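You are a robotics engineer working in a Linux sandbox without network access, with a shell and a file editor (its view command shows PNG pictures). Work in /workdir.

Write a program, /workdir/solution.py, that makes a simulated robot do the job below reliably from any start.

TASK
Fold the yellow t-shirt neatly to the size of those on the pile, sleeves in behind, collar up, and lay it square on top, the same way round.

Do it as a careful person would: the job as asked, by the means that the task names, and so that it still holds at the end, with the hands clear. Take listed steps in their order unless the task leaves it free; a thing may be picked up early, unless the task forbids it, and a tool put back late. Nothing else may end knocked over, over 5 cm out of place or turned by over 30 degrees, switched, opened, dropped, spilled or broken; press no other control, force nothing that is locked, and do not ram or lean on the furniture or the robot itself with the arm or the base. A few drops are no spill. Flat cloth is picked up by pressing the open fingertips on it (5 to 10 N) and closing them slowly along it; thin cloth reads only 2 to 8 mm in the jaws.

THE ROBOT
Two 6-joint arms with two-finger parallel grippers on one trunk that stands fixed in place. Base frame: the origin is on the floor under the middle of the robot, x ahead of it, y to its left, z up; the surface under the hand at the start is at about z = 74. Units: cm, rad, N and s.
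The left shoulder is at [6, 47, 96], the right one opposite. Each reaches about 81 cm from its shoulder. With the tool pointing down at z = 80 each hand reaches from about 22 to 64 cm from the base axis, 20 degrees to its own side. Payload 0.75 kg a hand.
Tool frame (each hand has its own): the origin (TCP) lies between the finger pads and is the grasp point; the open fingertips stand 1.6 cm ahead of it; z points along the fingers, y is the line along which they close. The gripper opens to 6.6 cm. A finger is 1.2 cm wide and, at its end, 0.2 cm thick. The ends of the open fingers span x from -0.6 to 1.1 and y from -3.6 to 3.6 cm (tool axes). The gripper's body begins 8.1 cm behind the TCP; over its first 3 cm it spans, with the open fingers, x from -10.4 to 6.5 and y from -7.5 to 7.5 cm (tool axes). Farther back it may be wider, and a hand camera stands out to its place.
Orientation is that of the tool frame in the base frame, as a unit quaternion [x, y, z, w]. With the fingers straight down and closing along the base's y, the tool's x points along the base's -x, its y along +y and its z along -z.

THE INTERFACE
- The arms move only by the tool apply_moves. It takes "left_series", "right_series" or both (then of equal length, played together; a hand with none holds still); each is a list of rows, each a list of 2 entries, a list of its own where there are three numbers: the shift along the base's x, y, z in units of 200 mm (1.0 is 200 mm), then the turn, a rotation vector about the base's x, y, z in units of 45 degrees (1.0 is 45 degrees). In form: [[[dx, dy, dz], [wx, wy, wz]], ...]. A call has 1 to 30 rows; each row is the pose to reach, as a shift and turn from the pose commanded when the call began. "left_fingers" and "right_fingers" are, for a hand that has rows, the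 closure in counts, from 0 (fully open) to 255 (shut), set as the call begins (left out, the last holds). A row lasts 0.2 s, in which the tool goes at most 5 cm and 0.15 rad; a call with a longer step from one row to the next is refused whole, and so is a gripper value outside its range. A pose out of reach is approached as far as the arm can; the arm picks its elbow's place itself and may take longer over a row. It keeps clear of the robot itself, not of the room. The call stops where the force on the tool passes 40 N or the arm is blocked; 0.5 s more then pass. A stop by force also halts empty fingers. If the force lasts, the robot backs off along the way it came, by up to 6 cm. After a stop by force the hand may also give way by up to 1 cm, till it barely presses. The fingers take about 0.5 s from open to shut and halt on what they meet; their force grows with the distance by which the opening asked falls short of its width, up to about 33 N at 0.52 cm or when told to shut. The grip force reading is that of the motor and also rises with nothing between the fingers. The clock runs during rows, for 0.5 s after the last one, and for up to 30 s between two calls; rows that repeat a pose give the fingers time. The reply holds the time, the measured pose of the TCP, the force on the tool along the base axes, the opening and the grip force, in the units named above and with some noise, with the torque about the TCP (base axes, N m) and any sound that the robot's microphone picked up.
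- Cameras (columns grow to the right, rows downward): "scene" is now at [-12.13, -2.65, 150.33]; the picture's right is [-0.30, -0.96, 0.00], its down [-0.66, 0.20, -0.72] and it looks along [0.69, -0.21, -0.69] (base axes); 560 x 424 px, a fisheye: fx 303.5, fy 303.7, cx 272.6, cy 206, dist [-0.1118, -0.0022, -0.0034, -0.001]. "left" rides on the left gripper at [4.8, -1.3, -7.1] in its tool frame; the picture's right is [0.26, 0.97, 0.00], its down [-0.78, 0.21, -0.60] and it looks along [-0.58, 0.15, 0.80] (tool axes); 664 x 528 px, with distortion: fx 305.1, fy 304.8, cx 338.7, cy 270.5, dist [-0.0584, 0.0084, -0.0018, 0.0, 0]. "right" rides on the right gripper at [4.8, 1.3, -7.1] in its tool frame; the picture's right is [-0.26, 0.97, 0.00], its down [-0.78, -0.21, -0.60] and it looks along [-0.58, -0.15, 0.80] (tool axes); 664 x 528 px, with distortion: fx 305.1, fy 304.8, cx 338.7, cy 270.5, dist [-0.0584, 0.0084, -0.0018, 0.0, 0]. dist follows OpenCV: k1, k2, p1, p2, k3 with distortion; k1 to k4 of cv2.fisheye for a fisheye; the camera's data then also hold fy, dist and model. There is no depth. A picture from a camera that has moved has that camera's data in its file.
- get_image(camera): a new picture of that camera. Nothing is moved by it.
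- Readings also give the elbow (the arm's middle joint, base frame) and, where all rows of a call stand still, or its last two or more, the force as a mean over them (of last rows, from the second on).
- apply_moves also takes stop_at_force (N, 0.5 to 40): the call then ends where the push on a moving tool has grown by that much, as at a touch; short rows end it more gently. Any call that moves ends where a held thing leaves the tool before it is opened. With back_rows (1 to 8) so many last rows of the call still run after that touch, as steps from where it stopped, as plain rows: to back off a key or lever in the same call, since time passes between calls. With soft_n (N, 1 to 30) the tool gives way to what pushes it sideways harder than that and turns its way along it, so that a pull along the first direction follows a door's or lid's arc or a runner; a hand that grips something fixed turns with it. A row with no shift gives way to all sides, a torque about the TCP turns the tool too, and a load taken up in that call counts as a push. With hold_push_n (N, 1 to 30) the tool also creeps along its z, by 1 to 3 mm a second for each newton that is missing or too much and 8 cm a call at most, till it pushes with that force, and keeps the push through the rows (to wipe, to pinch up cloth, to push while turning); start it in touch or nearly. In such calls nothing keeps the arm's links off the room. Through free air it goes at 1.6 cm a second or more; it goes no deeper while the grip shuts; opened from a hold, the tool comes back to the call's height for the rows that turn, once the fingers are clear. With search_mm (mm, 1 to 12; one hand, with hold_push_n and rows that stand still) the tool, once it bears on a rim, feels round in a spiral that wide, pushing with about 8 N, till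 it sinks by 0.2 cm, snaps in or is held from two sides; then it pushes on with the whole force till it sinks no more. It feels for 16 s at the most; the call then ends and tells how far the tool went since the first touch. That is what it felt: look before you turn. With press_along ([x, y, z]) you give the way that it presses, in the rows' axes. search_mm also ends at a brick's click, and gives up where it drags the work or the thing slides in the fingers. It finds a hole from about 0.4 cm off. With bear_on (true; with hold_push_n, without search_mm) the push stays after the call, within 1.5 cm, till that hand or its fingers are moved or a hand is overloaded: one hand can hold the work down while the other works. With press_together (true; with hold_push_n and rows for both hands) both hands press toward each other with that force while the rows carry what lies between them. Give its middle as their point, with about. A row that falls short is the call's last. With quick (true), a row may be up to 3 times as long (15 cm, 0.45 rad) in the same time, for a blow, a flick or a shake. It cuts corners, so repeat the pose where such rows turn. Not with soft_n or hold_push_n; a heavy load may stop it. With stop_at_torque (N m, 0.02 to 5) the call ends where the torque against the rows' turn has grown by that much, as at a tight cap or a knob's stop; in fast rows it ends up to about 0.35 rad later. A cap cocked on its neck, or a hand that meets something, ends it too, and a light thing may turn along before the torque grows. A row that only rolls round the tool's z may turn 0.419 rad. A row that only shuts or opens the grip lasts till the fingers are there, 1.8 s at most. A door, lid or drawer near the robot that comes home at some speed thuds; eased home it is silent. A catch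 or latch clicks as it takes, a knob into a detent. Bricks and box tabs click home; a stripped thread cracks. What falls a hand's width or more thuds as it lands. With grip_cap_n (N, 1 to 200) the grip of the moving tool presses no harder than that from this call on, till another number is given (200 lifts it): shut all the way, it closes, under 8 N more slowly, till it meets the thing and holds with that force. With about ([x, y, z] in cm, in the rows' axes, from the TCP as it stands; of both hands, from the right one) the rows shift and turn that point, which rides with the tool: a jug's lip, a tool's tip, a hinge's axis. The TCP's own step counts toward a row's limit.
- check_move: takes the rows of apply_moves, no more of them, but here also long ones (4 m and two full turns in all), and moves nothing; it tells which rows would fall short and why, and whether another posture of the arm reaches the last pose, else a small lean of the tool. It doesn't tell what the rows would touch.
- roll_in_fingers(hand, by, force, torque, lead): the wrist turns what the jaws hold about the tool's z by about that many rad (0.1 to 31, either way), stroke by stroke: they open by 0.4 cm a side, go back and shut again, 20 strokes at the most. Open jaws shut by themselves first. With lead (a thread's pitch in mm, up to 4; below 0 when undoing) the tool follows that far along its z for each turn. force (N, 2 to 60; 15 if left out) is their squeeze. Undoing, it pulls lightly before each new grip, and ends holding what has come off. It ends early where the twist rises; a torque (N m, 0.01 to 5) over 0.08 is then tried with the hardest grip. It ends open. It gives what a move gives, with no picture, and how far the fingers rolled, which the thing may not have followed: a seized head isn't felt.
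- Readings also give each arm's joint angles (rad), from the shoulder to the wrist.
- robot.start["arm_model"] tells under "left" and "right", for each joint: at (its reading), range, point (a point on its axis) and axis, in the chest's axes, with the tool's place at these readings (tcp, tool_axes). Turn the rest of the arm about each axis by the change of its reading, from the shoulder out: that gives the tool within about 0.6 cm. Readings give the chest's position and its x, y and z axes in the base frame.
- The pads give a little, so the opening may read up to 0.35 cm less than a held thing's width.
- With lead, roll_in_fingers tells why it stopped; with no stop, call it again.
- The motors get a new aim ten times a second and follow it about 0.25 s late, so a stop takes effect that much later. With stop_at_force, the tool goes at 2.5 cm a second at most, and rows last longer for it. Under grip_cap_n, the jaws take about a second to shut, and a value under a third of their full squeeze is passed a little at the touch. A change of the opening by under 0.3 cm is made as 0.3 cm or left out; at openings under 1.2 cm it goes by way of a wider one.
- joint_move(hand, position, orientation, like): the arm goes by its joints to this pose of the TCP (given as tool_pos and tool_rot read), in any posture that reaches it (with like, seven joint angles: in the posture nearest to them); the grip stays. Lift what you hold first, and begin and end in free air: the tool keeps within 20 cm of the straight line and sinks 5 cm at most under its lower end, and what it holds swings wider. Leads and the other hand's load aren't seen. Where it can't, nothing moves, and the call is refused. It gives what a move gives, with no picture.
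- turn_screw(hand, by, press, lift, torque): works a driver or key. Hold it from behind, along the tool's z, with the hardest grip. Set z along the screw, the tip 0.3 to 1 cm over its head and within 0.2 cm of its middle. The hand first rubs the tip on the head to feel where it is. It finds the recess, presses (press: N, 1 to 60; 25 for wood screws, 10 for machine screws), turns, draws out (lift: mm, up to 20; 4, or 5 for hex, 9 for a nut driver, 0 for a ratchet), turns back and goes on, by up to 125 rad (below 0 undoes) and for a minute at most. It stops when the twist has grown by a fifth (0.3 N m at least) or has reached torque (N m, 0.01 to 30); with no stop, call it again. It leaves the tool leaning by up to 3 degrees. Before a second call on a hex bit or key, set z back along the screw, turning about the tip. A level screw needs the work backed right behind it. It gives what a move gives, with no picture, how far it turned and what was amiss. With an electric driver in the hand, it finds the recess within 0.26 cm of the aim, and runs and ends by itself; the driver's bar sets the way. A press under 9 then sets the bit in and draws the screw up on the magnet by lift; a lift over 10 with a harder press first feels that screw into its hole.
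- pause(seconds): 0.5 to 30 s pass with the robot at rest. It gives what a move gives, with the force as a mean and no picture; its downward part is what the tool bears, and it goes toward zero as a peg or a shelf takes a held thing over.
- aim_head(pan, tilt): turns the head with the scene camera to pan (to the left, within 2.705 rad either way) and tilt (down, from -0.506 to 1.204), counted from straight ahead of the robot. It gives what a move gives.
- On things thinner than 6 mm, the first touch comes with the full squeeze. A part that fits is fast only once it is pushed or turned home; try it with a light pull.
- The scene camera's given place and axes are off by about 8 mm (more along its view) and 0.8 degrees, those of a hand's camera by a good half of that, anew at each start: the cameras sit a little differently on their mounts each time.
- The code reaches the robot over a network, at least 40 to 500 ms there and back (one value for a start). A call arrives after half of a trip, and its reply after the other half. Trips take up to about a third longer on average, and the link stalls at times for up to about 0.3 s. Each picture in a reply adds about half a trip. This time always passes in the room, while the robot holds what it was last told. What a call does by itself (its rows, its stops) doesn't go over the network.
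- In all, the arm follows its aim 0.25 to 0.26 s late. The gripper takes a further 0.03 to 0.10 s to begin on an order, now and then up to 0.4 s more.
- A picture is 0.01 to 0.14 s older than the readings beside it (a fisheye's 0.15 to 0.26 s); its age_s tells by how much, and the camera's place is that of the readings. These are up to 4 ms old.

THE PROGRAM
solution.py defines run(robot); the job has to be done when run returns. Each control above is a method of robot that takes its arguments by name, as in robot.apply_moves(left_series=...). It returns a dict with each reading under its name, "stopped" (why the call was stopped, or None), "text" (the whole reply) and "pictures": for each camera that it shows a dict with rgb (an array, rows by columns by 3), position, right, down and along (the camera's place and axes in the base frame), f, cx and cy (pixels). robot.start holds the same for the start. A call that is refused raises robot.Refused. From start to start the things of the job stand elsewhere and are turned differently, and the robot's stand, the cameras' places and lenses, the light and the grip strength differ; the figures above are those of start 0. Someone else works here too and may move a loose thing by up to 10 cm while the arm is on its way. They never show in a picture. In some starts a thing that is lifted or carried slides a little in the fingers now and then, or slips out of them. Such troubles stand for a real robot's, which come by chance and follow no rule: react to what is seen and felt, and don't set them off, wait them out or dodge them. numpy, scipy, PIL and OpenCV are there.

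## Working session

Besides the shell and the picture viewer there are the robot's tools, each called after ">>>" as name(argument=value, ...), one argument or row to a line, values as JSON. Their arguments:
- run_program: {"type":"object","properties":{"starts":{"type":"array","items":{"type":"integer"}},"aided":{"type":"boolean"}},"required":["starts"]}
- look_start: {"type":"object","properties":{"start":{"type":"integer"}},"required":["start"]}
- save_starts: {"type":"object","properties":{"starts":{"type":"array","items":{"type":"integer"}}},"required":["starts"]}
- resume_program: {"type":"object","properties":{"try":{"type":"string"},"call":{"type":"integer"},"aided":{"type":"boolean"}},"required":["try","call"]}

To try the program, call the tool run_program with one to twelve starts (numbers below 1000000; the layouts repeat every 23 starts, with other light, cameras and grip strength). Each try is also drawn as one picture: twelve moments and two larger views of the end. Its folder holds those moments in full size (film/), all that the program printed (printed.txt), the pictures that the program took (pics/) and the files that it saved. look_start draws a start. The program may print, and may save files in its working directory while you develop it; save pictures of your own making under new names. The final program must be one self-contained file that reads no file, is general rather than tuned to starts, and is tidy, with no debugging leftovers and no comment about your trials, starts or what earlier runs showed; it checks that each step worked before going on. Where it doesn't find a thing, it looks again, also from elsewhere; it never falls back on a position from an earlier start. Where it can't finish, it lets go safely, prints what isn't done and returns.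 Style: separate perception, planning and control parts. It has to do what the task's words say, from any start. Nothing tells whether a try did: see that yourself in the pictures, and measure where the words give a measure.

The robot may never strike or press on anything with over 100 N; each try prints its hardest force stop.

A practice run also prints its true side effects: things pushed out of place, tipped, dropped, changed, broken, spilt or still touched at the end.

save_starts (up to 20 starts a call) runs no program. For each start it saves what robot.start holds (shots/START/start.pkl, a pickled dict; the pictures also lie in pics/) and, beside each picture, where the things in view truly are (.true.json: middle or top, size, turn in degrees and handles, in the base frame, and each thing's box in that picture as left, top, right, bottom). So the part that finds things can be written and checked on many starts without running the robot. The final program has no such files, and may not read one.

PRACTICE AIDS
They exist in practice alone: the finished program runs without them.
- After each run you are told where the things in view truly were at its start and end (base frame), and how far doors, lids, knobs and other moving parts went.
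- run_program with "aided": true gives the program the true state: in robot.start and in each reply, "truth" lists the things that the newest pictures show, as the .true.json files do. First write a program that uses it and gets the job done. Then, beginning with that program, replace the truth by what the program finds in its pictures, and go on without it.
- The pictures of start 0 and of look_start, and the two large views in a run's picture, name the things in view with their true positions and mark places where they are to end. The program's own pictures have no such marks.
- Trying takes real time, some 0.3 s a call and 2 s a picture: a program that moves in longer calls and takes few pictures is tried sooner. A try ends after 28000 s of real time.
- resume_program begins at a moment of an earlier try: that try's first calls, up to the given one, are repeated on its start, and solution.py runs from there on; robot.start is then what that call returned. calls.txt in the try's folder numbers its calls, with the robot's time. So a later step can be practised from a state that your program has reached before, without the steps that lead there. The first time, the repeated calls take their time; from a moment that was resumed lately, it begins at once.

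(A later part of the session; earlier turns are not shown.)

```bash
cd /workdir; cat src/c_plan.py
```

```text
# ---------------------------------------------------------------- planning

HEM_BITE = 3.3
PUSH_LEAN = 0
MOUNT_EDGE, MOUNT_TOP = 17.4, 83.3      # the plate that carries the arms


def tour_for_calibration():
    """Pairs of poses that show the shut fingers' ends, from nearly upright to nearly level."""
    stops = (((40, 20, 98), (0, -30)), ((35, 25, 83), (-30, -5)), ((52, 25, 83), (-10, -15)), ((40, 12, 85), (0, -65)))
    return [{h: Pose(np.multiply(p, (1, s, 1)), -90 * s, np.multiply(lean, (1, s))) for h, s in SIDE.items()} for p, lean in stops]


def parked(yaws):
    return {h: Pose([38, SIDE[h] * 40, 102], yaws[h]) for h in HANDS}


def mount_clearance(pose):
    """How far the gripper's body keeps from the arms' plate."""
    back, side = unit(pose.yaw), unit(pose.yaw + 90)
    corners = pose.p - 9.7 * pose.along + np.array([xyz(a * back + b * side, 0) for a, b in ((2, 7.5), (2, -7.5), (-3, 7.5), (-3, -7.5), (-6.5, 0))])
    corners[:, 2] += (corners[:, :2] - pose.p[:2] + 9.7 * pose.along[:2]) @ pose.along[:2]
    return np.maximum(corners[:, 0] - MOUNT_EDGE, corners[:, 2] - MOUNT_TOP - 1).min()


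def fits_by_mount(arm, pose):
    return mount_clearance(pose) > 0.2 and mount_clearance(arm.as_read(pose)) > 0.4


def grip_pose(arm, xy, yaw, lean=0.0, z=TABLE):
    """The pose in reach that is nearest to this yaw and lean, and to having both fingertips level."""
    changes = sorted(itertools.product(range(-15, 16, 5), range(-70, 71, 2), range(-16, 17, 2)), key=lambda c: 1.5 * abs(c[0]) + abs(c[1]) + 2.5 * abs(c[2]))
    for turn, more, tilt in changes:
        pose = Pose(xyz(xy, z), yaw + turn, Frame((0, 0), yaw + turn).at(lean + more, tilt))
        if abs(lean + more) <= 50 and arm.stretch(pose) <= arm.EASY_STRETCH and fits_by_mount(arm, pose):
            return pose
    raise Trouble(f'the {arm.name} hand cannot reach the cloth')


class Fold:
    """A pinch with both hands, and the way along which they then carry the cloth.

    grips: where to pinch. further: each hand's shift for another try. outward: the way to slide off at the end.
    heading: which way the collar points afterwards. way(grips): pairs of poses and the length of a row.
    """
    opening, force = 5.2, 8.5
    thickness = 0.29        # read in the jaws when all layers are caught


class DrawOut(Fold):
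    """Draws a hem that lies too near the arms' plate out to where it can be pinched."""
    opening, thickness, HEM_AT = 4.5, 0.17, 24.6

    def __init__(self, arms, shirt, hem):
        self.grips = {h: grip_pose(arms[h], shirt.at(11 - LENGTH, SIDE[h] * 11.5), shirt.heading - SIDE[h] * 90) for h in HANDS}
        self.further, self.outward, self.heading = both(shirt.u), both(0.3 * shirt.u), shirt.heading
        self.pull = {h: max(0.0, self.HEM_AT - hem[h][0] - 1) * shirt.u for h in HANDS}

    def way(self, grips):
        return [({h: grips[h].moved(share * self.pull[h], 1.2) for h in HANDS}, 1.5) for share in (0.2, 1)]


class TurnOver(Fold):
    """Lifts the shirt by its hem and lays it down on its back, collar to the near left."""
    opening, force, thickness = 3.0, 6, 0.17
    BITE, ASIDE = 1.4, 13
    FIRST, LAST = Frame((28.3, 26), -47), Frame((53.5, -3.8), -50)

    def __init__(self, arms, shirt, hem, pile):
        self.hem = Frame((hem['left'] + hem['right']) / 2, shirt.heading).moved(self.BITE)
        self.grips = {h: grip_pose(arms[h], hem[h] + self.BITE * shirt.u, shirt.heading - SIDE[h] * 90) for h in HANDS}
        clear = np.array([0, max(0.0, pile.at(*outline_of(FOLDED).T)[:, 1].max() + 13 - self.LAST.origin[1])])
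        self.first, self.last = (Frame(frame.origin + clear, frame.heading) for frame in (self.FIRST, self.LAST))
        self.further, self.outward, self.heading = both(0.4 * shirt.u), both(self.last.u), self.last.heading + 180

    def way(self, grips):
        hem, first, last, drop = self.hem, self.first, self.last, LENGTH - 1.5 - self.BITE

        def hands(frame, z, lean=0):
            return {h: Pose(xyz(frame.at(0, SIDE[h] * (self.ASIDE + 0.2)), TABLE + z), frame.heading - SIDE[h] * 90, lean * frame.u) for h in HANDS}

        def laying(short):
            share = short / np.linalg.norm(last.origin - first.origin)
            return Frame(last.origin + (first.origin - last.origin) * share, last.heading + (first.heading - last.heading) * share)

        return [(hands(hem.moved(3), 4), 2.5), (hands(hem.moved(8), 20, 10), 3.5),
                (hands(first.moved(4), drop + 3, 15), 3.5), (hands(first, drop + 3, 15), 2),
                (hands(first.moved(2), drop - 0.5, 10), 2), (hands(laying(drop / 2 + 2), drop / 2), 2.5),
                (hands(laying(5.5), 3.5), 2.5), (hands(last, 1.8), 2)]


def crease_points(collar, hem, side):
    """Where the left hand (by the collar) and the right one (by the hem's corner) pinch the crease of a side."""
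    return {'left': collar.at(-4.7, side * CREASE_AT_COLLAR), 'right': hem.at(HEM_BITE, side * (CREASE_AT_HEM - HALF_WIDTH))}


class FirstSide(Fold):
    """Hangs the shirt from its left crease, swings it round and lays it down, collar away, on its side and sleeve."""
    TAUT = 0.4

    def __init__(self, arms, collar, hem):
        points = crease_points(collar, hem, 1)
        along = bearing(points['left'] - points['right']) % 360
        self.grips = {'left': grip_pose(arms['left'], points['left'], along - 180, 8), 'right': grip_pose(arms['right'], points['right'], along)}
        self.further, self.outward, self.heading = {'left': -0.6 * unit(along), 'right': 0.7 * unit(along)}, both(unit(107)), 15

    def way(self, grips):
        line = grips['left'].p[:2] - grips['right'].p[:2]
        crease, span = Frame(grips['left'].p[:2], bearing(line) % 360), np.linalg.norm(line) + self.TAUT
        drop = CREASE_AT_COLLAR + PATTERN[:, 1].max() + 0.2

        def hands(collar_end, heading, z, left_lean=(0, 0), right_lean=(0, 0)):
            axes = Frame(collar_end, heading)
            return {'left': Pose(xyz(axes.origin, TABLE + z), heading - 180, axes.at(*left_lean) - axes.origin),
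                    'right': Pose(xyz(axes.at(-span), TABLE + z), heading, axes.at(*right_lean) - axes.origin)}

        return [({h: grips[h].moved(-0.5 * crease.v, 3) for h in HANDS}, 2.2), (hands(crease.at(0, -7), crease.heading, 17, (-10, 0)), 3),
                (hands((36, 19.5), 125, drop, (-8, 0)), 3), (hands((44, 12), 90, drop), 3), (hands((53, 0), 45, drop, right_lean=(5, 0)), 3),
                (hands((57, -7), 21, drop - 1, right_lean=(8, 0)), 2), (hands((57, -4.5), 20, drop - 4.5, right_lean=(8, 0)), 2),
                (hands((57, 7), 19, 15.5, right_lean=(5, 0)), 2.2), (hands((57, 19.5), 18, 3, right_lean=(3, 12)), 2.2),
                (hands((56.5, 23.5), 17, 1.2, right_lean=(3, 20)), 1.6)]


class SecondSide(Fold):
    """Lifts the right crease across the shirt, which draws the side and sleeve in, and lays it back over them."""
    LIFT = {'left': 13.5, 'right': 9}

    def __init__(self, arms, collar, hem):
        points = crease_points(collar, hem, -1)
        self.grips = {'left': grip_pose(arms['left'], points['left'], collar.heading),
                      'right': grip_pose(arms['right'], points['right'], collar.heading + 180, -6)}
        self.further, self.outward, self.heading = {'left': -0.6 * collar.u, 'right': 0.7 * collar.u}, both(-collar.v), collar.heading

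    def way(self, grips):
        inward, lift = -self.outward['left'], self.LIFT
        return [({h: grips[h].moved(z=2) for h in HANDS}, 2.2),
                ({h: grips[h].moved((lift[h] + 0.3) * inward, lift[h] + 0.5) for h in HANDS}, 2.2),
                ({h: grips[h].moved((lift[h] / 2 - 0.7) * inward, lift[h] / 2) for h in HANDS}, 1.8),
                ({h: grips[h].moved(0.3 * inward, 0.8) for h in HANDS}, 1.8)]


class OntoPile(Fold):
    """Hangs the strip in half from its two edges and lays it on the pile from the collar's end."""
    opening, thickness = 4.6, 0.25
    BITE, TILT, LEAN, TAUT = 1.6, 9, 35, 0.3
    FIRST, LAST, ASIDE = 11.5, -6.2, 6      # the hands' first and last place along the pile, and across it
    PITCH = 0

    def __init__(self, arms, strip, width, pile):
        self.middle, self.pile, self.grips = strip.moved(-HALF_FOLD), pile, {}
        for h, least in (('left', -15), ('right', 20)):
            point = xyz(self.middle.at(0, SIDE[h] * (width / 2 - self.BITE)), TABLE + 0.3)
            poses = [Pose(point, strip.heading, pitch * strip.u - SIDE[h] * (self.TILT + max(0, pitch - 30) / 2) * strip.v) for pitch in range(least, 51, 2)]
            self.grips[h] = next((pose for pose in poses if arms[h].stretch(pose) < 58.2), poses[-1])
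        self.further, self.heading = {h: -0.3 * SIDE[h] * strip.v for h in HANDS}, pile.heading
        self.outward = {h: SIDE[h] * pile.v for h in HANDS}

    def way(self, grips):
        aside = {h: self.middle.local(grips[h].p[:2])[1] + self.TAUT * SIDE[h] for h in HANDS}
        pile, hang = self.pile, LENGTH - HALF_FOLD - 0.5

        def hands(frame, z, pitch=self.PITCH):
            return {h: Pose(xyz(frame.at(0, aside[h]), grips[h].p[2] + z), frame.heading, pitch * frame.u - SIDE[h] * self.LEAN * frame.v) for h in HANDS}

        return [({h: grips[h].moved(z=2.5) for h in HANDS}, 2), (hands(self.middle, hang), 2.5), (hands(pile.moved(self.FIRST, 14), PILE_HEIGHT + hang), 2.5),
                (hands(pile.moved(self.FIRST), PILE_HEIGHT + hang), 2), (hands(pile.moved(self.FIRST - 0.5), PILE_HEIGHT + hang - 3), 1.5),
                (hands(pile.moved(1), PILE_HEIGHT + 10), 1.8), (hands(pile.moved(self.LAST), PILE_HEIGHT + 2.2, 0), 1.8)]

    @classmethod
    def misplacement(cls, arms, pile):
        """How far a pile lies beyond the left hand's reach, too near the arms' plate or the strip, or turned too far."""
        return np.array([np.linalg.norm(pile.at(cls.FIRST, cls.ASIDE) - arms['left'].shoulder[:2]) - 75.5,
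                         MOUNT_EDGE + 3.5 - pile.at(cls.LAST, np.array([-1, 1]) * (cls.ASIDE + 2.5))[:, 0].min(),
                         pile.at(*outline_of(FOLDED).T)[:, 1].max() + 5.5, (abs(wrap(pile.heading - 5)) - 25) / 4])


class Push:
    """A slide of the pile by two fingertips at the foot of one side: its way, in degrees from the collar's, and the arc."""
    EFFORT = {90: 0.4, -90: 0.4, 0: 0.8, 180: 1.2}
    LEAN, HEIGHT, GYRATION, RUN_UP = 0, TABLE + 0.7, 10.0, 2.0
    MOST = np.array([40, 7, 2.0])

    def __init__(self, pile, way, side, length, drift, bend):
        self.pile, self.way, self.length, self.drift, self.bend = pile, way, length, drift, bend
        self.depth, self.twist = side
        self.aside = -(np.radians(bend) * self.GYRATION ** 2 + 9 * np.sin(np.radians(drift))) / np.cos(np.radians(drift))

    def pile_after(self, travel):
        turn = self.bend * travel
        return Frame(self.pile.origin + travel * unit(self.pile.heading + self.way + self.drift + turn / 2), self.pile.heading + turn)

    def hand(self, travel, lean=LEAN):
        """The hand's pose when the pile has gone this far; below zero it has not met the pile yet."""
        ahead = self.pile_after(max(travel, 0)).moved(turn=self.way)
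        return Pose(xyz(ahead.at(min(travel, 0) - self.depth, np.clip(self.aside, -4.5, 4.5)), self.HEIGHT), ahead.heading + self.twist, lean * ahead.u)

    def strain(self, arm, lean=LEAN):
        """By how much the push asks more than the fingers, the arm or the room give."""
        excess = [abs(self.aside) - 7]
        for pose in (self.hand(-self.RUN_UP, lean), self.hand(self.length, lean)):
            excess += [(arm.stretch(pose) - arm.LONGEST_STRETCH) / 11, 1.5 - mount_clearance(pose), (abs(arm.roll(pose)) - 155) / 5]
        return np.maximum(excess, 0)

    def stroke(self, arm, travel):
        return [self.hand(part, PUSH_LEAN) for part in (-self.RUN_UP, *np.linspace(0, travel, 2 + int(travel / 5)))]


def plan_push(arm, pile, misplacement, sides):
    """The first of the one or two pushes that most easily bring the pile's misplacement well under zero."""
    def pushes(x, ways):
        chain = []
        for way, arc in zip(ways, np.reshape(x, (-1, 3)) * Push.MOST):
            chain.append(Push(chain[-1].pile_after(chain[-1].length) if chain else pile, way, sides[way], *arc))
        return chain

    def shortfall(chain):
        return np.maximum(misplacement(chain[-1].pile_after(chain[-1].length)) + 1.2, 0)

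    def misfit(x, ways):
        chain = pushes(x, ways)
        return np.r_[shortfall(chain), 0.35 * x, 2 * np.concatenate([push.strain(arm) for push in chain])]

    best = (np.inf, None)
    for count in (1, 2):
        straight = [np.ravel([(length, 0, 0) for length in lengths]) for lengths in itertools.product(np.linspace(0.03, 0.9, 9), repeat=count)]
        for ways in itertools.permutations(Push.EFFORT, count):
            effort = sum(Push.EFFORT[way] for way in ways)
            if effort >= best[0]:
                continue
            start = min(straight, key=lambda x: np.linalg.norm(shortfall(pushes(x, ways))))
            fit = optimize.least_squares(misfit, start, args=(ways,), bounds=([0, -1, -1] * count, 1), x_scale=[0.1, 1, 1] * count, ftol=0.01, max_nfev=15)
            first = pushes(fit.x, ways)[0]
            if fit.cost + effort < best[0] and first.length > 0.5 and first.strain(arm).max() < 0.5:
                best = (fit.cost + effort, first)
    return best[1]
```

```bash
cd /workdir; cat src/d_control.py src/e_job.py
```

```text
# ---------------------------------------------------------------- control

class Arm:
    """An arm's kinematics, its readings and what it was last told."""
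    EASY_STRETCH, LONGEST_STRETCH = 57.5, 58.8
    FRICTION_LAG = np.radians([0.2, 1.0, 0.45, 0.3, 0.2, 0.15])

    def __init__(self, name, start):
        model, chest = start['arm_model'][name], np.array(start['chest position'])
        self.name = name
        self.joints = [i for i, axis in enumerate(model['axis']) if np.linalg.norm(axis) > 0.5]
        self.zero = np.array(model['at'])[self.joints]
        self.points = np.array(model['point'])[self.joints] + chest
        self.axes = np.array(model['axis'])[self.joints]
        self.axes /= np.linalg.norm(self.axes, axis=1)[:, None]
        self.tcp, self.tool_axes = np.array(model['tcp']) + chest, Rot.from_matrix(np.array(model['tool_axes']).T).as_matrix()
        self.shoulder, self.hand_length = self.points[1], np.linalg.norm(self.tcp - self.points[4])
        self.offsets, self.lag = np.zeros(6), np.zeros(6)
        self.read(start)
        self.settle(self.pose)

    def read(self, reply):
        self.reply = reply
        angles = np.array(reply[self.name + '_joint angles'])[self.joints]
        tool = np.array(reply[self.name + '_tool_pos']), Rot.from_quat(reply[self.name + '_tool_rot'])
        self.pose = self.unwound(Pose.of_tool(*self.shifted(*tool, angles, self.offsets)))
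        self.angles, self.width = angles + self.offsets, reply[self.name + '_gripper_width']

    def calibrate(self, offsets):
        """From now on take the joints to stand this far from their readings."""
        self.offsets = offsets
        self.read(self.reply)
        self.settle(self.pose)

    def wrist(self, pose):
        return pose.tcp - self.hand_length * pose.along - self.shoulder

    def stretch(self, pose):
        return np.linalg.norm(self.wrist(pose))

    def roll(self, pose):
        return wrap(pose.yaw - bearing(self.wrist(pose)))

    def unwound(self, pose):
        """The pose with its yaw counted so that the wrist passes none of its stops on the way to another."""
        return Pose(pose.p, bearing(self.wrist(pose)) + self.roll(pose), pose.lean)

    def within_reach(self, pose):
        """The pose, leant away from the shoulder as far as the arm's length asks."""
        straight = Pose(pose.p, pose.yaw, Pose.lean_towards(pose.p - self.shoulder))

        def excess(share):
            return self.stretch(pose.toward(straight, share)) - self.LONGEST_STRETCH

        if excess(0) <= 0:
            return pose
        return straight if excess(1) >= 0 else pose.toward(straight, optimize.brentq(excess, 0, 1, xtol=0.003))

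    def forward(self, angles):
        """The TCP, the tool's rotation and their Jacobian."""
        turned, shift, points, axes = np.eye(3), np.zeros(3), [], []
        for turn, axis, point in zip(Rot.from_rotvec(self.axes * (angles - self.zero)[:, None]).as_matrix(), self.axes, self.points):
            points.append(turned @ point + shift)
            axes.append(turned @ axis)
            shift, turned = shift + turned @ (point - turn @ point), turned @ turn
        tcp, axes = turned @ self.tcp + shift, np.array(axes)
        return tcp, Rot.from_matrix(turned @ self.tool_axes), np.vstack([np.cross(axes, tcp - np.array(points)).T, axes.T])

    def inverse(self, pose, angles):
        weight, wanted = np.array([1, 1, 1, 20, 20, 20.]), pose.rotation
        for _ in range(20):
            tcp, rotation, jacobian = self.forward(angles)
            error = np.r_[pose.tcp - tcp, (wanted * rotation.inv()).as_rotvec()] * weight
            if np.abs(error).max() < 0.01:
                break
            jacobian = jacobian * weight[:, None]
            step = np.linalg.solve(jacobian.T @ jacobian + 0.3 * np.eye(6), jacobian.T @ error)
            angles = angles + step * min(1, 0.4 / np.abs(step).max())
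        return angles

    def shifted(self, tcp, rotation, angles, change):
        """Where the tool gets by this change of the joints."""
        (p0, r0, _), (p1, r1, _) = self.forward(angles), self.forward(angles + change)
        return tcp + p1 - p0, r1 * r0.inv() * rotation

    def tip_shifts(self, pose):
        """The fingertips' shift for a radian of each joint."""
        jacobian = self.forward(self.inverse(pose, self.angles))[2]
        return jacobian[:3] + np.cross(jacobian[3:].T, TIP * pose.along).T

    def as_read(self, pose):
        return Pose.of_tool(*self.shifted(pose.tcp, pose.rotation, self.inverse(pose, self.angles), -self.offsets))

    def led(self, pose, angles):
        """The command under which the joints' offsets and friction leave the tool at the pose."""
        return self.shifted(pose.tcp, pose.rotation, angles, self.lag - self.offsets)

    def commands(self, path, pressing):
        angles, commands = self.inverse(self.goal, self.angles), [self.command]
        for pose in path:
            before, angles = angles, self.inverse(pose, angles)
            if not pressing:
                change = angles - before
                self.lag = self.lag + (self.FRICTION_LAG * np.sign(change) - self.lag) * np.clip(np.abs(change) / np.radians(0.5), 0, 1)
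            commands.append(self.led(pose, angles))
        return commands

    def settle(self, goal, pressing=False, stopped=False):
        """Take up where a call has left the arm, so that the next one makes up for its sag."""
        self.goal = goal
        if stopped:
            self.goal, self.lag = self.pose, np.zeros(6)
        elif pressing:
            sink = np.linalg.lstsq(self.forward(self.angles)[2], [0, 0, -0.5, 0, 0, 0], rcond=None)[0]
            self.lag = sink + self.FRICTION_LAG * np.clip(sink / np.radians(0.2), -1, 1)
            self.goal = Pose(self.pose.p, goal.yaw, goal.lean)
        self.command = self.led(self.pose, self.angles)


TRACE = []


class Hands:
    """Moves and grips of both arms."""
    HELD = 0.17
    TRAVEL_HEIGHT, PUSH_HEIGHT = 85, 0.85

    def __init__(self, robot):
        self.robot = robot
        self.arms = {h: Arm(h, robot.start) for h in HANDS}

    @staticmethod
    def pressing(force):
        return dict(hold_push_n=force, press_along=[0, 0, -1])

    def goals(self, hands=HANDS):
        return {h: self.arms[h].goal for h in hands}

    def play(self, paths, opening=None, **options):
        """Follow equally long paths, a row for each pose. Returns why that was cut short, or None."""
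        pressing = 'hold_push_n' in options
        paths = {h: [self.arms[h].within_reach(pose) for pose in path] for h, path in paths.items()}
        commands = [self.arms[h].commands(path, pressing) for h, path in paths.items()]
        rows = []
        for before, after in zip(zip(*commands), list(zip(*commands))[1:]):
            steps = [(b[0] - a[0], (b[1] * a[1].inv()).as_rotvec()) for a, b in zip(before, after)]
            parts = 1 + int(max(max(np.linalg.norm(shift) / 4.95, np.linalg.norm(turn) / 0.148) for shift, turn in steps))
            rows += [[(p + shift * i / parts, Rot.from_rotvec(turn * i / parts) * r) for (p, r), (shift, turn) in zip(before, steps)]
                     for i in range(1, parts + 1)]
        if opening is not None:
            options.update({h + '_fingers': int(round(255 * (1 - opening / OPEN))) for h in paths})
        stopped = None
        while rows and not stopped:
            count = self.rows_in_call(rows, [self.arms[h].command[1] for h in paths])
            for h, series in zip(paths, zip(*rows[:count])):
                p0, r0 = self.arms[h].command
                options[h + '_series'] = [[((p - p0) / 20).tolist(), ((r * r0.inv()).as_rotvec() / (np.pi / 4)).tolist()] for p, r in series]
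                self.arms[h].command = series[-1]
            reply, rows = self.robot.apply_moves(**options), rows[count:]
            stopped = reply['stopped'] or next((f'{key}: {value}' for key, value in reply.items() if 'approached as far' in key), None)
        for h, arm in self.arms.items():
            arm.read(reply)
            if h in paths:
                arm.settle(paths[h][-1], pressing, stopped)
        return stopped

    @staticmethod
    def rows_in_call(rows, rotations):
        """As many as a call takes, short of half a turn."""
        for count, row in enumerate(rows[:30]):
            if any((r * r0.inv()).magnitude() > 2.9 for (_, r), r0 in zip(row, rotations)):
                return count
        return 30

    def follow(self, way, **options):
        """Go in straight lines by the way's poses, each with the length of a row; the hands arrive together."""
        now = self.goals(way[0][0])
        paths = {h: [] for h in now}
        for poses, stride in way:
            poses = {h: self.arms[h].unwound(pose) for h, pose in poses.items()}
            count = 1 + int(max(max(np.linalg.norm(poses[h].tcp - now[h].tcp) / stride,
                                    np.hypot(poses[h].yaw - now[h].yaw, np.linalg.norm(poses[h].lean - now[h].lean)) / 7.7) for h in now))
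            for h in now:
                paths[h] += [now[h].toward(poses[h], i / count) for i in range(1, count + 1)]
            now = poses
        return self.play(paths, **options)

    def stay(self, hands, rows, **options):
        return self.play({h: [self.arms[h].goal] * rows for h in hands}, **options)

    def near(self, poses, distance):
        return all(np.linalg.norm(self.arms[h].pose.p - pose.p) < distance for h, pose in poses.items())

    def thinner_than(self, thickness):
        """The hands that hold less cloth than this."""
        return [h for h, arm in self.arms.items() if arm.width < thickness]

    def travel(self, poses, opening=None, then=()):
        """Go to the poses over whatever lies on the table; hands that are in each other's way go one at a time."""
        way = [{h: pose.at(max(pose.p[2], self.TRAVEL_HEIGHT)) for h, pose in stage.items()} for stage in (self.goals(poses), poses)]
        stopped = self.follow([(stage, 4.5) for stage in way] + list(then or [(poses, 4.5)]), opening=opening)
        if stopped and len(poses) > 1 and not then:
            for h in (*poses, *poses):
                if not self.near({h: poses[h]}, 4):
                    stopped = self.travel({h: poses[h]})
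        return stopped

    def hover(self, grips, opening):
        """Bring the open fingertips to just over the cloth; tells whether they got there."""
        near = {h: pose.moved(z=0.6 + 0.6 * np.linalg.norm(pose.along[:2])) for h, pose in grips.items()}
        self.travel(grips, opening, [({h: pose.moved(z=3.3) for h, pose in near.items()}, 4.5), (near, 2.2)])
        return self.near(near, 2)

    def spread(self, hands, opening):
        """Open the fingers along the cloth, which flattens what they had gathered, and lift them off it."""
        self.stay(hands, 3, opening=opening, grip_cap_n=200, **self.pressing(3))
        self.follow([({h: pose.moved(z=1.8) for h, pose in self.goals(hands).items()}, 1.5)])

    def pinch(self, grips, force):
        """Press on the cloth and shut the fingers along it. Returns the grips at the height where that was."""
        self.play({h: [pose.at(self.arms[h].goal.p[2])] * 5 for h, pose in grips.items()}, **self.pressing(force))
        if self.stay(grips, 6, opening=0, grip_cap_n=30, **self.pressing(force)):
            self.stay(grips, 5, opening=0)
        return {h: pose.at(self.arms[h].pose.p[2]) for h, pose in grips.items()}

    def pick_up(self, fold):
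        """Pinch the cloth and try the hold; a hand that misses a layer tries again a little further on.

        Returns the rest of the fold's way, or None with the hands open and off the cloth.
        """
        grips, trying = dict(fold.grips), HANDS
        for wanted in (fold.thickness, fold.thickness, self.HELD, self.HELD):
            grips.update(self.pinch({h: grips[h] for h in trying}, fold.force))
            trying = self.thinner_than(wanted)
            if not trying:
                way = fold.way(grips)
                self.follow(way[:1])
                trying = self.thinner_than(0.85 * wanted)
                if not trying:
                    return way[1:]
                self.follow([({h: pose.moved(z=0.4) for h, pose in grips.items()}, 1.5)])
            self.spread(trying, fold.opening + 0.4)
            grips.update({h: grips[h].moved(fold.further[h]) for h in trying})
            self.follow([({h: grips[h].moved(z=z) for h in trying}, 1.2) for z in (1.8, 0.6)])
        self.spread(HANDS, fold.opening)
        return None

    def carry(self, way):
        """Take the cloth along the way, one stretch to a call, so that the arms' sag is made up for as it changes."""
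        for poses, stride in way:
            stopped = self.follow([(poses, stride)])
            if self.thinner_than(0.7 * self.HELD):
                raise Trouble('the shirt slipped out of a hand')
            if stopped and not self.near(poses, 4):
                raise Trouble(f'the shirt could not be carried on ({stopped})')

    def release(self, outward):
        """Open a little and slide off the fold, each hand its way."""
        self.stay(HANDS, 1, opening=2.8)
        self.follow([({h: pose.moved(far * outward[h], z) for h, pose in self.goals().items()}, stride) for far, z, stride in ((2.5, 0, 2.2), (3.5, 7, 4))])

    def shove(self, arm, stroke):
        """Feel for the table where the stroke begins, follow it just above, and draw back. Returns where the fingers got to."""
        start = stroke[0]
        self.travel({arm.name: start}, OPEN, [({arm.name: start.moved(-unit(start.yaw), 5)}, 4.5), ({arm.name: start}, 2)])
        self.stay([arm.name], 5, **self.pressing(2))
        level = np.clip(arm.pose.p[2], TABLE - 0.5, TABLE + 0.6) + self.PUSH_HEIGHT
        for k, pose in enumerate(stroke):
            if self.PUSH_HEIGHT == 0:
                if k and self.follow([({arm.name: pose.at(arm.goal.p[2])}, 1.3)], **self.pressing(1.5)):
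                    break
            elif self.follow([({arm.name: pose.at(level)}, 1.3)]):
                break
            TRACE.append((round(level, 1), round(arm.pose.p[2], 1), arm.reply[arm.name + '_ft_force']))
        reached = arm.pose
        self.follow([({arm.name: arm.goal.moved(-far * unit(arm.goal.yaw), z)}, 2.5) for far, z in ((1.5, 0.5), (2.5, 8))])
        return reached


# ---------------------------------------------------------------- the job

class Job:
    PUSHER = 'right'

    def __init__(self, robot):
        self.robot, self.hands = robot, Hands(robot)
        self.arms = self.hands.arms
        self.correction = np.zeros(6)
        self.pile, self.pile_outline, self.pile_level = None, outline_of(FOLDED), TABLE + 3.3

    def camera(self):
        return Camera(self.robot.get_image(camera='scene')['pictures']['scene'], self.correction)

    def look(self, left_yaw, right_yaw):
        """The camera's picture with both hands out of the way, turned as they are needed next."""
        self.hands.travel(parked({'left': left_yaw, 'right': right_yaw}), 5)
        return self.camera()

    def see_pile(self, camera):
        self.pile = find_pile(TopView(camera, self.pile_level), self.pile_outline, self.pile)
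        return self.pile

    def calibrate(self):
        """Find how the head's camera sits and how far the joints are off, from where it shows the fingertips."""
        self.robot.aim_head(pan=0.0, tilt=0.9)
        upright = {h: arm.tip_shifts(Pose([40, SIDE[h] * 20, 82], 0)) for h, arm in self.arms.items()}
        sightings = []
        for poses in tour_for_calibration():
            self.hands.follow([(poses, 4.5), (poses, 4.5)], opening=0)
            camera = self.camera()
            for h, arm in self.arms.items():
                pixel = find_fingertip(camera, arm.pose)
                if pixel is not None:
                    sightings.append((h, camera.picture, arm.pose.p + arm.pose.rotation.apply([0.3, 0, -0.2]), arm.tip_shifts(arm.pose), pixel))
        if len(sightings) < 5:
            raise Trouble('the camera does not show the fingertips')
        self.correction, offsets = fit_calibration(sightings, upright)
        for h, arm in self.arms.items():
            arm.calibrate(offsets[h])

    def fold(self, yaws, plan):
        """Look, pinch where the plan says unless something has moved meanwhile, try the hold, carry and let go."""
        for _ in range(4):
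            camera = self.look(*yaws)
            view = TopView(camera)
            fold = plan(camera, view)
            if not self.hands.hover(fold.grips, fold.opening) or TopView(self.camera()).new_cloth(view) > 15:
                continue
            way = self.hands.pick_up(fold)
            if way:
                self.hands.carry(way)
                self.hands.release(fold.outward)
                return fold
        raise Trouble('the cloth could not be pinched up')

    def turn_over(self):
        def plan(camera, view):
            shirt = find_shirt(view, range(-180, 180, 6))
            inside = HALF_WIDTH - TurnOver.ASIDE
            hem = {h: find_hem_corner(view, shirt, SIDE[h], inside, LENGTH).at(0, -SIDE[h] * inside) for h in HANDS}
            if min(point[0] for point in hem.values()) < DrawOut.HEM_AT - 0.6:
                return DrawOut(self.arms, shirt, hem)
            return TurnOver(self.arms, shirt, hem, self.see_pile(camera))

        for _ in range(4):
            fold = self.fold((-90, 90), plan)
            if isinstance(fold, TurnOver):
                return fold.heading
        raise Trouble('the hem could not be drawn into reach')

    def fold_first_side(self, heading):
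        def plan(_, view):
            shirt = find_shirt(view, heading + np.arange(-30, 31, 6), (), FACE_UP_LENGTH)
            return FirstSide(self.arms, find_collar(view, shirt), find_hem_corner(view, shirt, 1, HALF_WIDTH - CREASE_AT_HEM, FACE_UP_LENGTH))

        return self.fold((heading - 180, heading), plan).heading

    def fold_second_side(self, heading):
        def plan(_, view):
            shirt = find_shirt(view, heading + np.arange(-30, 31, 6), (1,), FACE_UP_LENGTH)
            return SecondSide(self.arms, shirt, find_hem_corner(view, shirt, -1, HALF_WIDTH - CREASE_AT_HEM, FACE_UP_LENGTH))

        return self.fold((heading, heading + 150), plan).heading

    def lay_on_pile(self, heading):
        def plan(camera, _):
            return OntoPile(self.arms, *find_strip(TopView(camera, TABLE + 1), heading + np.arange(-30, 31, 6)), self.see_pile(camera))

        self.fold((heading, heading), plan)

    def slide_pile(self, misplacement):
        """Push the pile, a stretch at a time, till it is misplaced no more. How the fingers sat on a side in one push serves the next."""
        arm, sides = self.arms[self.PUSHER], {0: (10.2, 0), 90: (9.1, 0), 180: (9.8, 0), -90: (8.9, 0)}
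        for count in range(8):
            if misplacement(self.pile).max() < 0.3 * max(0, count - 2):
                break
            push = plan_push(arm, self.pile, misplacement, sides)
            if push is None:
                break
            travel, before = push.length if push.length < 14 else min(18, 0.65 * push.length), self.pile
            fingers = self.hands.shove(arm, push.stroke(arm, travel))
            self.pile = push.pile_after(travel)
            ahead = self.see_pile(self.look(self.arms['left'].goal.yaw, arm.goal.yaw)).moved(turn=push.way)
            if np.linalg.norm(ahead.origin - before.origin) > 1.5:
                sides[push.way] = (np.clip(-ahead.local(fingers.p[:2])[0], 8.5, 11.5), np.clip(wrap(fingers.yaw - ahead.heading), -10, 10))
            else:
                sides[push.way] = (push.depth - 0.8, push.twist)

    def do(self):
        self.calibrate()
        heading = self.fold_second_side(self.fold_first_side(self.turn_over()))
        home = self.see_pile(self.look(heading, self.pile.heading + 90))
        self.slide_pile(lambda pile: OntoPile.misplacement(self.arms, pile))
        self.lay_on_pile(heading)
        self.pile_level += 0.7
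        self.pile_outline = outline_about(TopView(self.look(heading, self.pile.heading - 90), self.pile_level), self.pile)
        self.slide_pile(lambda pile: np.abs(home.offset(pile)) / [1, 1, 4] - 1.9)


def run(robot):
    try:
        Job(robot).do()
    except Trouble as trouble:
        print('Not done:', trouble)
```

```bash
cd /workdir; cat dev/tail.py; echo ------; cat dev/w10.py; echo -----; cat dev/mk2.py; echo ----; cat dev/an8.py; ls runs | tail -40
```

```text
# ================= development only
import traceback
np.set_printoptions(precision=1, suppress=True, linewidth=200)
STATE = {'clock': 0, 'truth': None, 'pic': -1, 'calls': 0}
def log(*a):
    with open('log.txt', 'a') as f: print(f"[{STATE['clock']:.0f} c{STATE['calls']}]", *a, file=f)

class Proxy:
    def __init__(self, robot): self._r = robot; self.start = robot.start; self.Refused = robot.Refused
    def __getattr__(self, name):
        f = getattr(self._r, name)
        def call(**kw):
            r = f(**kw); STATE['calls'] += 1; STATE['clock'] = r.get('clock', STATE['clock'])
            if name == 'get_image' and r.get('truth'): STATE['truth'] = r['truth']
            return r
        return call

def true_things():
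    t = STATE['truth'] or []
    shirt = [x for x in t if x['name'] == 'yellow t-shirt']
    slabs = sorted([x for x in t if x['name'] != 'yellow t-shirt' and 'shirt' in x['name']], key=lambda x: -x['centre'][2])
    return (shirt[0] if shirt else None), slabs

def fs(f): return f'({f.origin[0]:.1f},{f.origin[1]:.1f},{f.heading:.0f})'
def wrapf(owner, name, after):
    f = owner[name] if isinstance(owner, dict) else getattr(owner, name)
    def g(*a, **k):
        r = f(*a, **k); after(r, *a, **k); return r
    if isinstance(owner, dict): owner[name] = g
    else: setattr(owner, name, g)

def state(hands):
    return ' | '.join(f"{h[0]} {a.pose.p} e{a.pose.p - a.goal.p} y{a.pose.yaw:.0f} l{np.hypot(*a.pose.lean):.0f} w{a.width}" for h, a in hands.arms.items())
def on_shirt(r, *a, **k):
    s, _ = true_things()
    log('shirt', fs(r), 'share %.2f' % STATE['share'], *(['neck err', r.moved(-0.7).local(s['neck'][:2]), 'top', s['top_z'], 'hem', r.local(np.array(s['own_corners'])[:2, :2]).ravel()] if s else []))
def on_pile(r, *a, **k):
    _, slabs = true_things()
    log('pile', fs(r), *[f"true {r.offset(Frame(s['centre'][:2], s['yaw'] + 90))}" for s in slabs])
G = globals()
wrapf(G, 'find_shirt', on_shirt); wrapf(G, 'find_pile', on_pile)
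def on_collar(r, *a):
    s, _ = true_things(); log('collar', fs(r), *(['neck err', r.moved(-0.7).local(s['neck'][:2])] if s else []))
wrapf(G, 'find_collar', on_collar); wrapf(G, 'find_strip', lambda r, *a: (on_collar(r[0]), log('width', round(r[1], 1))))
wrapf(G, 'find_hem_corner', lambda r, v, shirt, *a: log('corner', shirt.local(r.origin)))
wrapf(Hands, 'spread', lambda r, self, hands, *a: log('spread', hands))
wrapf(Hands, 'pick_up', lambda r, self, fold: log('picked', type(fold).__name__, bool(r), *[a.width for a in self.arms.values()]))
wrapf(TopView, 'fit', lambda r, *a: STATE.update(share=r[1]))
wrapf(Hands, 'shove', lambda r, self, arm, stroke: (log('shoved', r.p, round(r.yaw), 'aim', stroke[-1].p, *[f'{a}>{b} {np.array(f).round()}' for a, b, f in TRACE]), TRACE.clear()))
wrapf(G, 'plan_push', lambda p, *a: log('push', p and f'way {p.way} len {p.length:.1f} drift {p.drift:.0f} turn {p.bend * p.length:.0f} aside {p.aside:.1f} lean {np.hypot(*p.stroke(a[0], 1)[0].lean):.0f} side {np.array(a[-1][p.way])}'))
wrapf(Hands, 'play', lambda r, self, *a, **k: r and log('STOP', r.replace('out of reach, approached as far as the arm can', '')[:150], state(self)))
wrapf(Hands, 'pinch', lambda r, self, *a: log('pinch', state(self)))
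wrapf(Hands, 'carry', lambda r, self, *a: log('laid', state(self)))
wrapf(TopView, 'new_cloth', lambda r, *a: r > 2 and log('new cloth', r))


def onplane(cam, uv, z):
    p = cam.picture; K = np.array([[p['f'], 0, p['cx']], [0, p['fy'], p['cy']], [0, 0, 1]])
    n = cv2.fisheye.undistortPoints(np.asarray(uv, float).reshape(-1, 1, 2), K, np.array(p['dist'], float)).reshape(-1, 2)
    d = np.c_[n, np.ones(len(n))] @ cam.axes
    return cam.place + d * ((z - cam.place[2]) / d[:, 2:])

def truth_correction(pic, t):
    cam0 = Camera(pic); v = TopView(cam0); sp = np.array([.8, .8, .8, .014, .014, .014])
    c = np.array(t['own_corners'])[:, :2]; tf = Frame((c[0] + c[1]) / 2, bearing(c[1] - c[0]) - 90).moved(LENGTH)
    o = outline_of(PATTERN); o = o[v.sample(v.hidden, tf.at(*o.T)) < 0.5]; o = o[tf.at(*o.T)[:, 0] > 25]
    P = np.c_[tf.at(*o.T), np.full(len(o), 74.55)]
    res = lambda x: np.r_[v.sample(v.depth, onplane(cam0, Camera(pic, x * sp).pixel(P), v.z)[:, :2]) / 0.8, x]
    x = np.zeros(6)
    for f in (3, 0.7): x = least_squares(res, x, 0.05, loss='soft_l1', f_scale=f).x
    return x * sp

def on_calibrated(r, job):
    if USE_TRUTH:
        pic = job.look(-90, 90).picture; s, _ = true_things()
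        if s:
            x = truth_correction(pic, s); P = np.array([[30, 10, 74.5], [55, 10, 74.5], [37, -17, 74.5], [45, -45, 74.5]])
            d = onplane(Camera(pic, job.correction), Camera(pic, x).pixel(P), 74.5) - P
            log('calibration error', d[:, :2].ravel(), 'raw', (onplane(Camera(pic), Camera(pic, x).pixel(P), 74.5) - P)[:, :2].ravel())
            np.save('corr_true.npy', x)
            
    np.save('corr.npy', job.correction)
wrapf(Job, 'calibrate', on_calibrated)
wrapf(G, 'fit_calibration', lambda r, s, u: log('calibrated', len(s), r[0] * [1, 1, 1, 57, 57, 57], *[np.degrees(o) for o in r[1].values()]))
def on_outline(r, view, frame):
    s, slabs = true_things(); log('outline', r.min(0), r.max(0))
    if s:
        top = Frame(slabs[0]['centre'][:2], slabs[0]['yaw'] + 90)
        log('packet neck', top.local(s['neck'][:2]), 'centre', top.local(s['centre'][:2]), 'corners', top.local(np.array(s['corners'])[:, :2]).ravel(), 'hem', top.local(np.array(s['own_corners'])[:2, :2]).ravel(), 'top', s['top_z'], 'pile moved', frame.offset(top))
wrapf(G, 'outline_about', on_outline)

def close_up(job):
    hands, p = job.hands, job.pile
    hands.travel({'right': Pose(xyz(p.at(1), 101), p.heading, -20 * p.u)}, OPEN)
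    pic = job.robot.get_image(camera='right')['pictures']['right']; arm = hands.arms['right']; r = arm.reply
    import pickle
    pickle.dump(dict(pic=pic, read=(r['right_tool_pos'], r['right_tool_rot']), true=(arm.pose.tcp, arm.pose.rotation.as_quat()), things=true_things(), pile=(*p.origin, p.heading)), open('close.pkl', 'wb'))

def run(robot):
    pan = robot.start['head pan, tilt']
    v = min(KEYS, key=lambda e: abs(e[0] - pan[0]) + abs(e[1] - pan[1]))[2]
    G.update(variant(v)); log('variant', v, variant(v))
    job = Job(Proxy(robot))
    try:
        job.do(); job.see_pile(job.look(-60, job.arms['right'].goal.yaw))
        s, slabs = true_things()
        if s:
            top = Frame(slabs[0]['centre'][:2], slabs[0]['yaw'] + 90)
            log('END neck', top.local(s['neck'][:2]), 'centre', top.local(s['centre'][:2]), 'corners', top.local(np.array(s['corners'])[:, :2]).ravel(), 'top', s['top_z'])
        close_up(job)
    except Exception:
        log('Traceback', traceback.format_exc()[-200:] if 'Trouble' in traceback.format_exc() else traceback.format_exc()[-700:])
------
USE_TRUTH = True
def variant(v):
    OntoPile.PITCH, OntoPile.FIRST = ((0, 11.5), (25, 9.5))[v % 2]
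    OntoPile.BITE, OntoPile.opening = ((1.6, 4.6), (1.2, 4.0))[v // 2 % 2]
    Hands.PUSH_HEIGHT = (0.5, 0, 0.5)[v % 3]
    return dict(V=v, PUSH_LEAN=(0, -4, 7)[v % 3], CREASE_AT_COLLAR=(8.3, 8.0)[v // 6], CREASE_AT_HEM=(6.6, 7.2)[v // 6])
#---
WATCH = {'on': False, 'cams': ('scene',)}
def watch(hands, tag):
    if not WATCH['on']: return
    for c in WATCH['cams'][::-1]: hands.robot.get_image(camera=c)
    s, _ = true_things(); l, r = hands.arms['left'].pose.p, hands.arms['right'].pose.p
    if not s: return log('watch', tag, 'no truth')
    f = Frame((l + r)[:2] / 2, bearing(l - r) - 90); z = (l + r)[2] / 2
    loc = lambda p: np.r_[f.local(p[:2]), p[2] - z]
    log('watch', tag, fs(f), 'dz %.1f span %.1f' % (l[2] - r[2], np.linalg.norm(l - r)), 'w', *[a.width for a in hands.arms.values()], 'neck', loc(s['neck']), 'hem', *[loc(p) for p in s['own_corners'][:2]], 'sleeve', *[loc(p) for p in s['own_corners'][2:]])
wrapf(Hands, 'hover', lambda r, self, *a: watch(self, 'hover'))
wrapf(Hands, 'pinch', lambda r, self, *a: watch(self, 'pinched'))
wrapf(Hands, 'pick_up', lambda r, self, *a: watch(self, 'lifted'))
plain_carry = Hands.carry
def carry(self, way):
    if not WATCH['on']: return plain_carry(self, way)
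    for k, part in enumerate((way[:1], way[1:3], way[3:4], way[4:])):
        plain_carry(self, part); watch(self, ('hanging', 'over', 'touch', 'down')[k])
Hands.carry = carry
plain_lay = Job.lay_on_pile
def lay_on_pile(self, heading):
    WATCH['on'] = True; plain_lay(self, heading); WATCH['on'] = False
Job.lay_on_pile = lay_on_pile
-----
"""mk2.py variant.py start... : builds solution.py from src + development tail"""
import sys, pickle, glob
tab=[(*pickle.load(open(f'/workdir/shots/{s}/start.pkl','rb'))['head pan, tilt'],i) for i,s in enumerate(sys.argv[2:])]
src=''.join(open(f).read() for f in sorted(glob.glob('/workdir/src/[a-e]_*.py')))
open('/workdir/solution.py','w').write(src+open('/workdir/dev/tail.py').read()+f'\nKEYS={tab}\n'+open(sys.argv[1]).read())
print(len({t[:2] for t in tab}),'distinct keys')
----
from sv import *
num=lambda s:np.array(list(map(float,s.split())))
for r in sys.argv[1:]:
  for d in dirs(r):
    L=stage_pics(d); lk=looks(d)
    if 4 not in lk: continue
    c=lk[3][0][0]; ls=[l for cc,k,l in L if cc==c]
    sh=[l for l in ls if '] shirt' in l][0]; co=[l for l in ls if '] collar' in l][0]
    ne=num(re.search(r'neck err \[(.*?)\]',co)[1]); hem=num(re.search(r'hem \[(.*?)\]',sh)[1]); top=float(re.search(r'top ([\d.]+)',sh)[1])
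    pk=[l for cc,k,l in L if k=='packet'][0]; g=lambda k:num(re.search(k+r' \[(.*?)\]',pk)[1])
    C=g('corners').reshape(4,2); far=C[C[:,0]>0]; near=C[C[:,0]<0]; far=far[np.argsort(-far[:,1])]; near=near[np.argsort(-near[:,1])]
    pe=num(re.search(r'true \[(.*?)\]',[l for l in ls if '] pile' in l][0])[1])
    print(d.split('start')[1].rjust(4),'strip neck',ne,'hem',hem,'top',top,'| pile err',pe,'| neck',g('neck'),'far',far[:,1],'mid %.1f w %.1f'%(far[:,1].mean(),-np.diff(far[:,1])[0]),'near u',near[:,0],'mid %.1f w %.1f'%(near[:,1].mean(),-np.diff(near[:,1])[0]),'hem',g('hem'))
028_start1
028_start11
028_start14
028_start21
028_start22
028_start44
028_start5
028_start67
028_start7
028_start8
028_start9
028_start90
029_start1
030_start1
031_start1
032_start0
032_start10
032_start12
032_start13
032_start15
032_start17
032_start2
032_start20
032_start21
032_start3
032_start5
032_start9
033_start0
034_start11
034_start15
034_start16
034_start17
034_start18
034_start20
034_start21
034_start22
034_start4
034_start7
034_start8
034_start9
```

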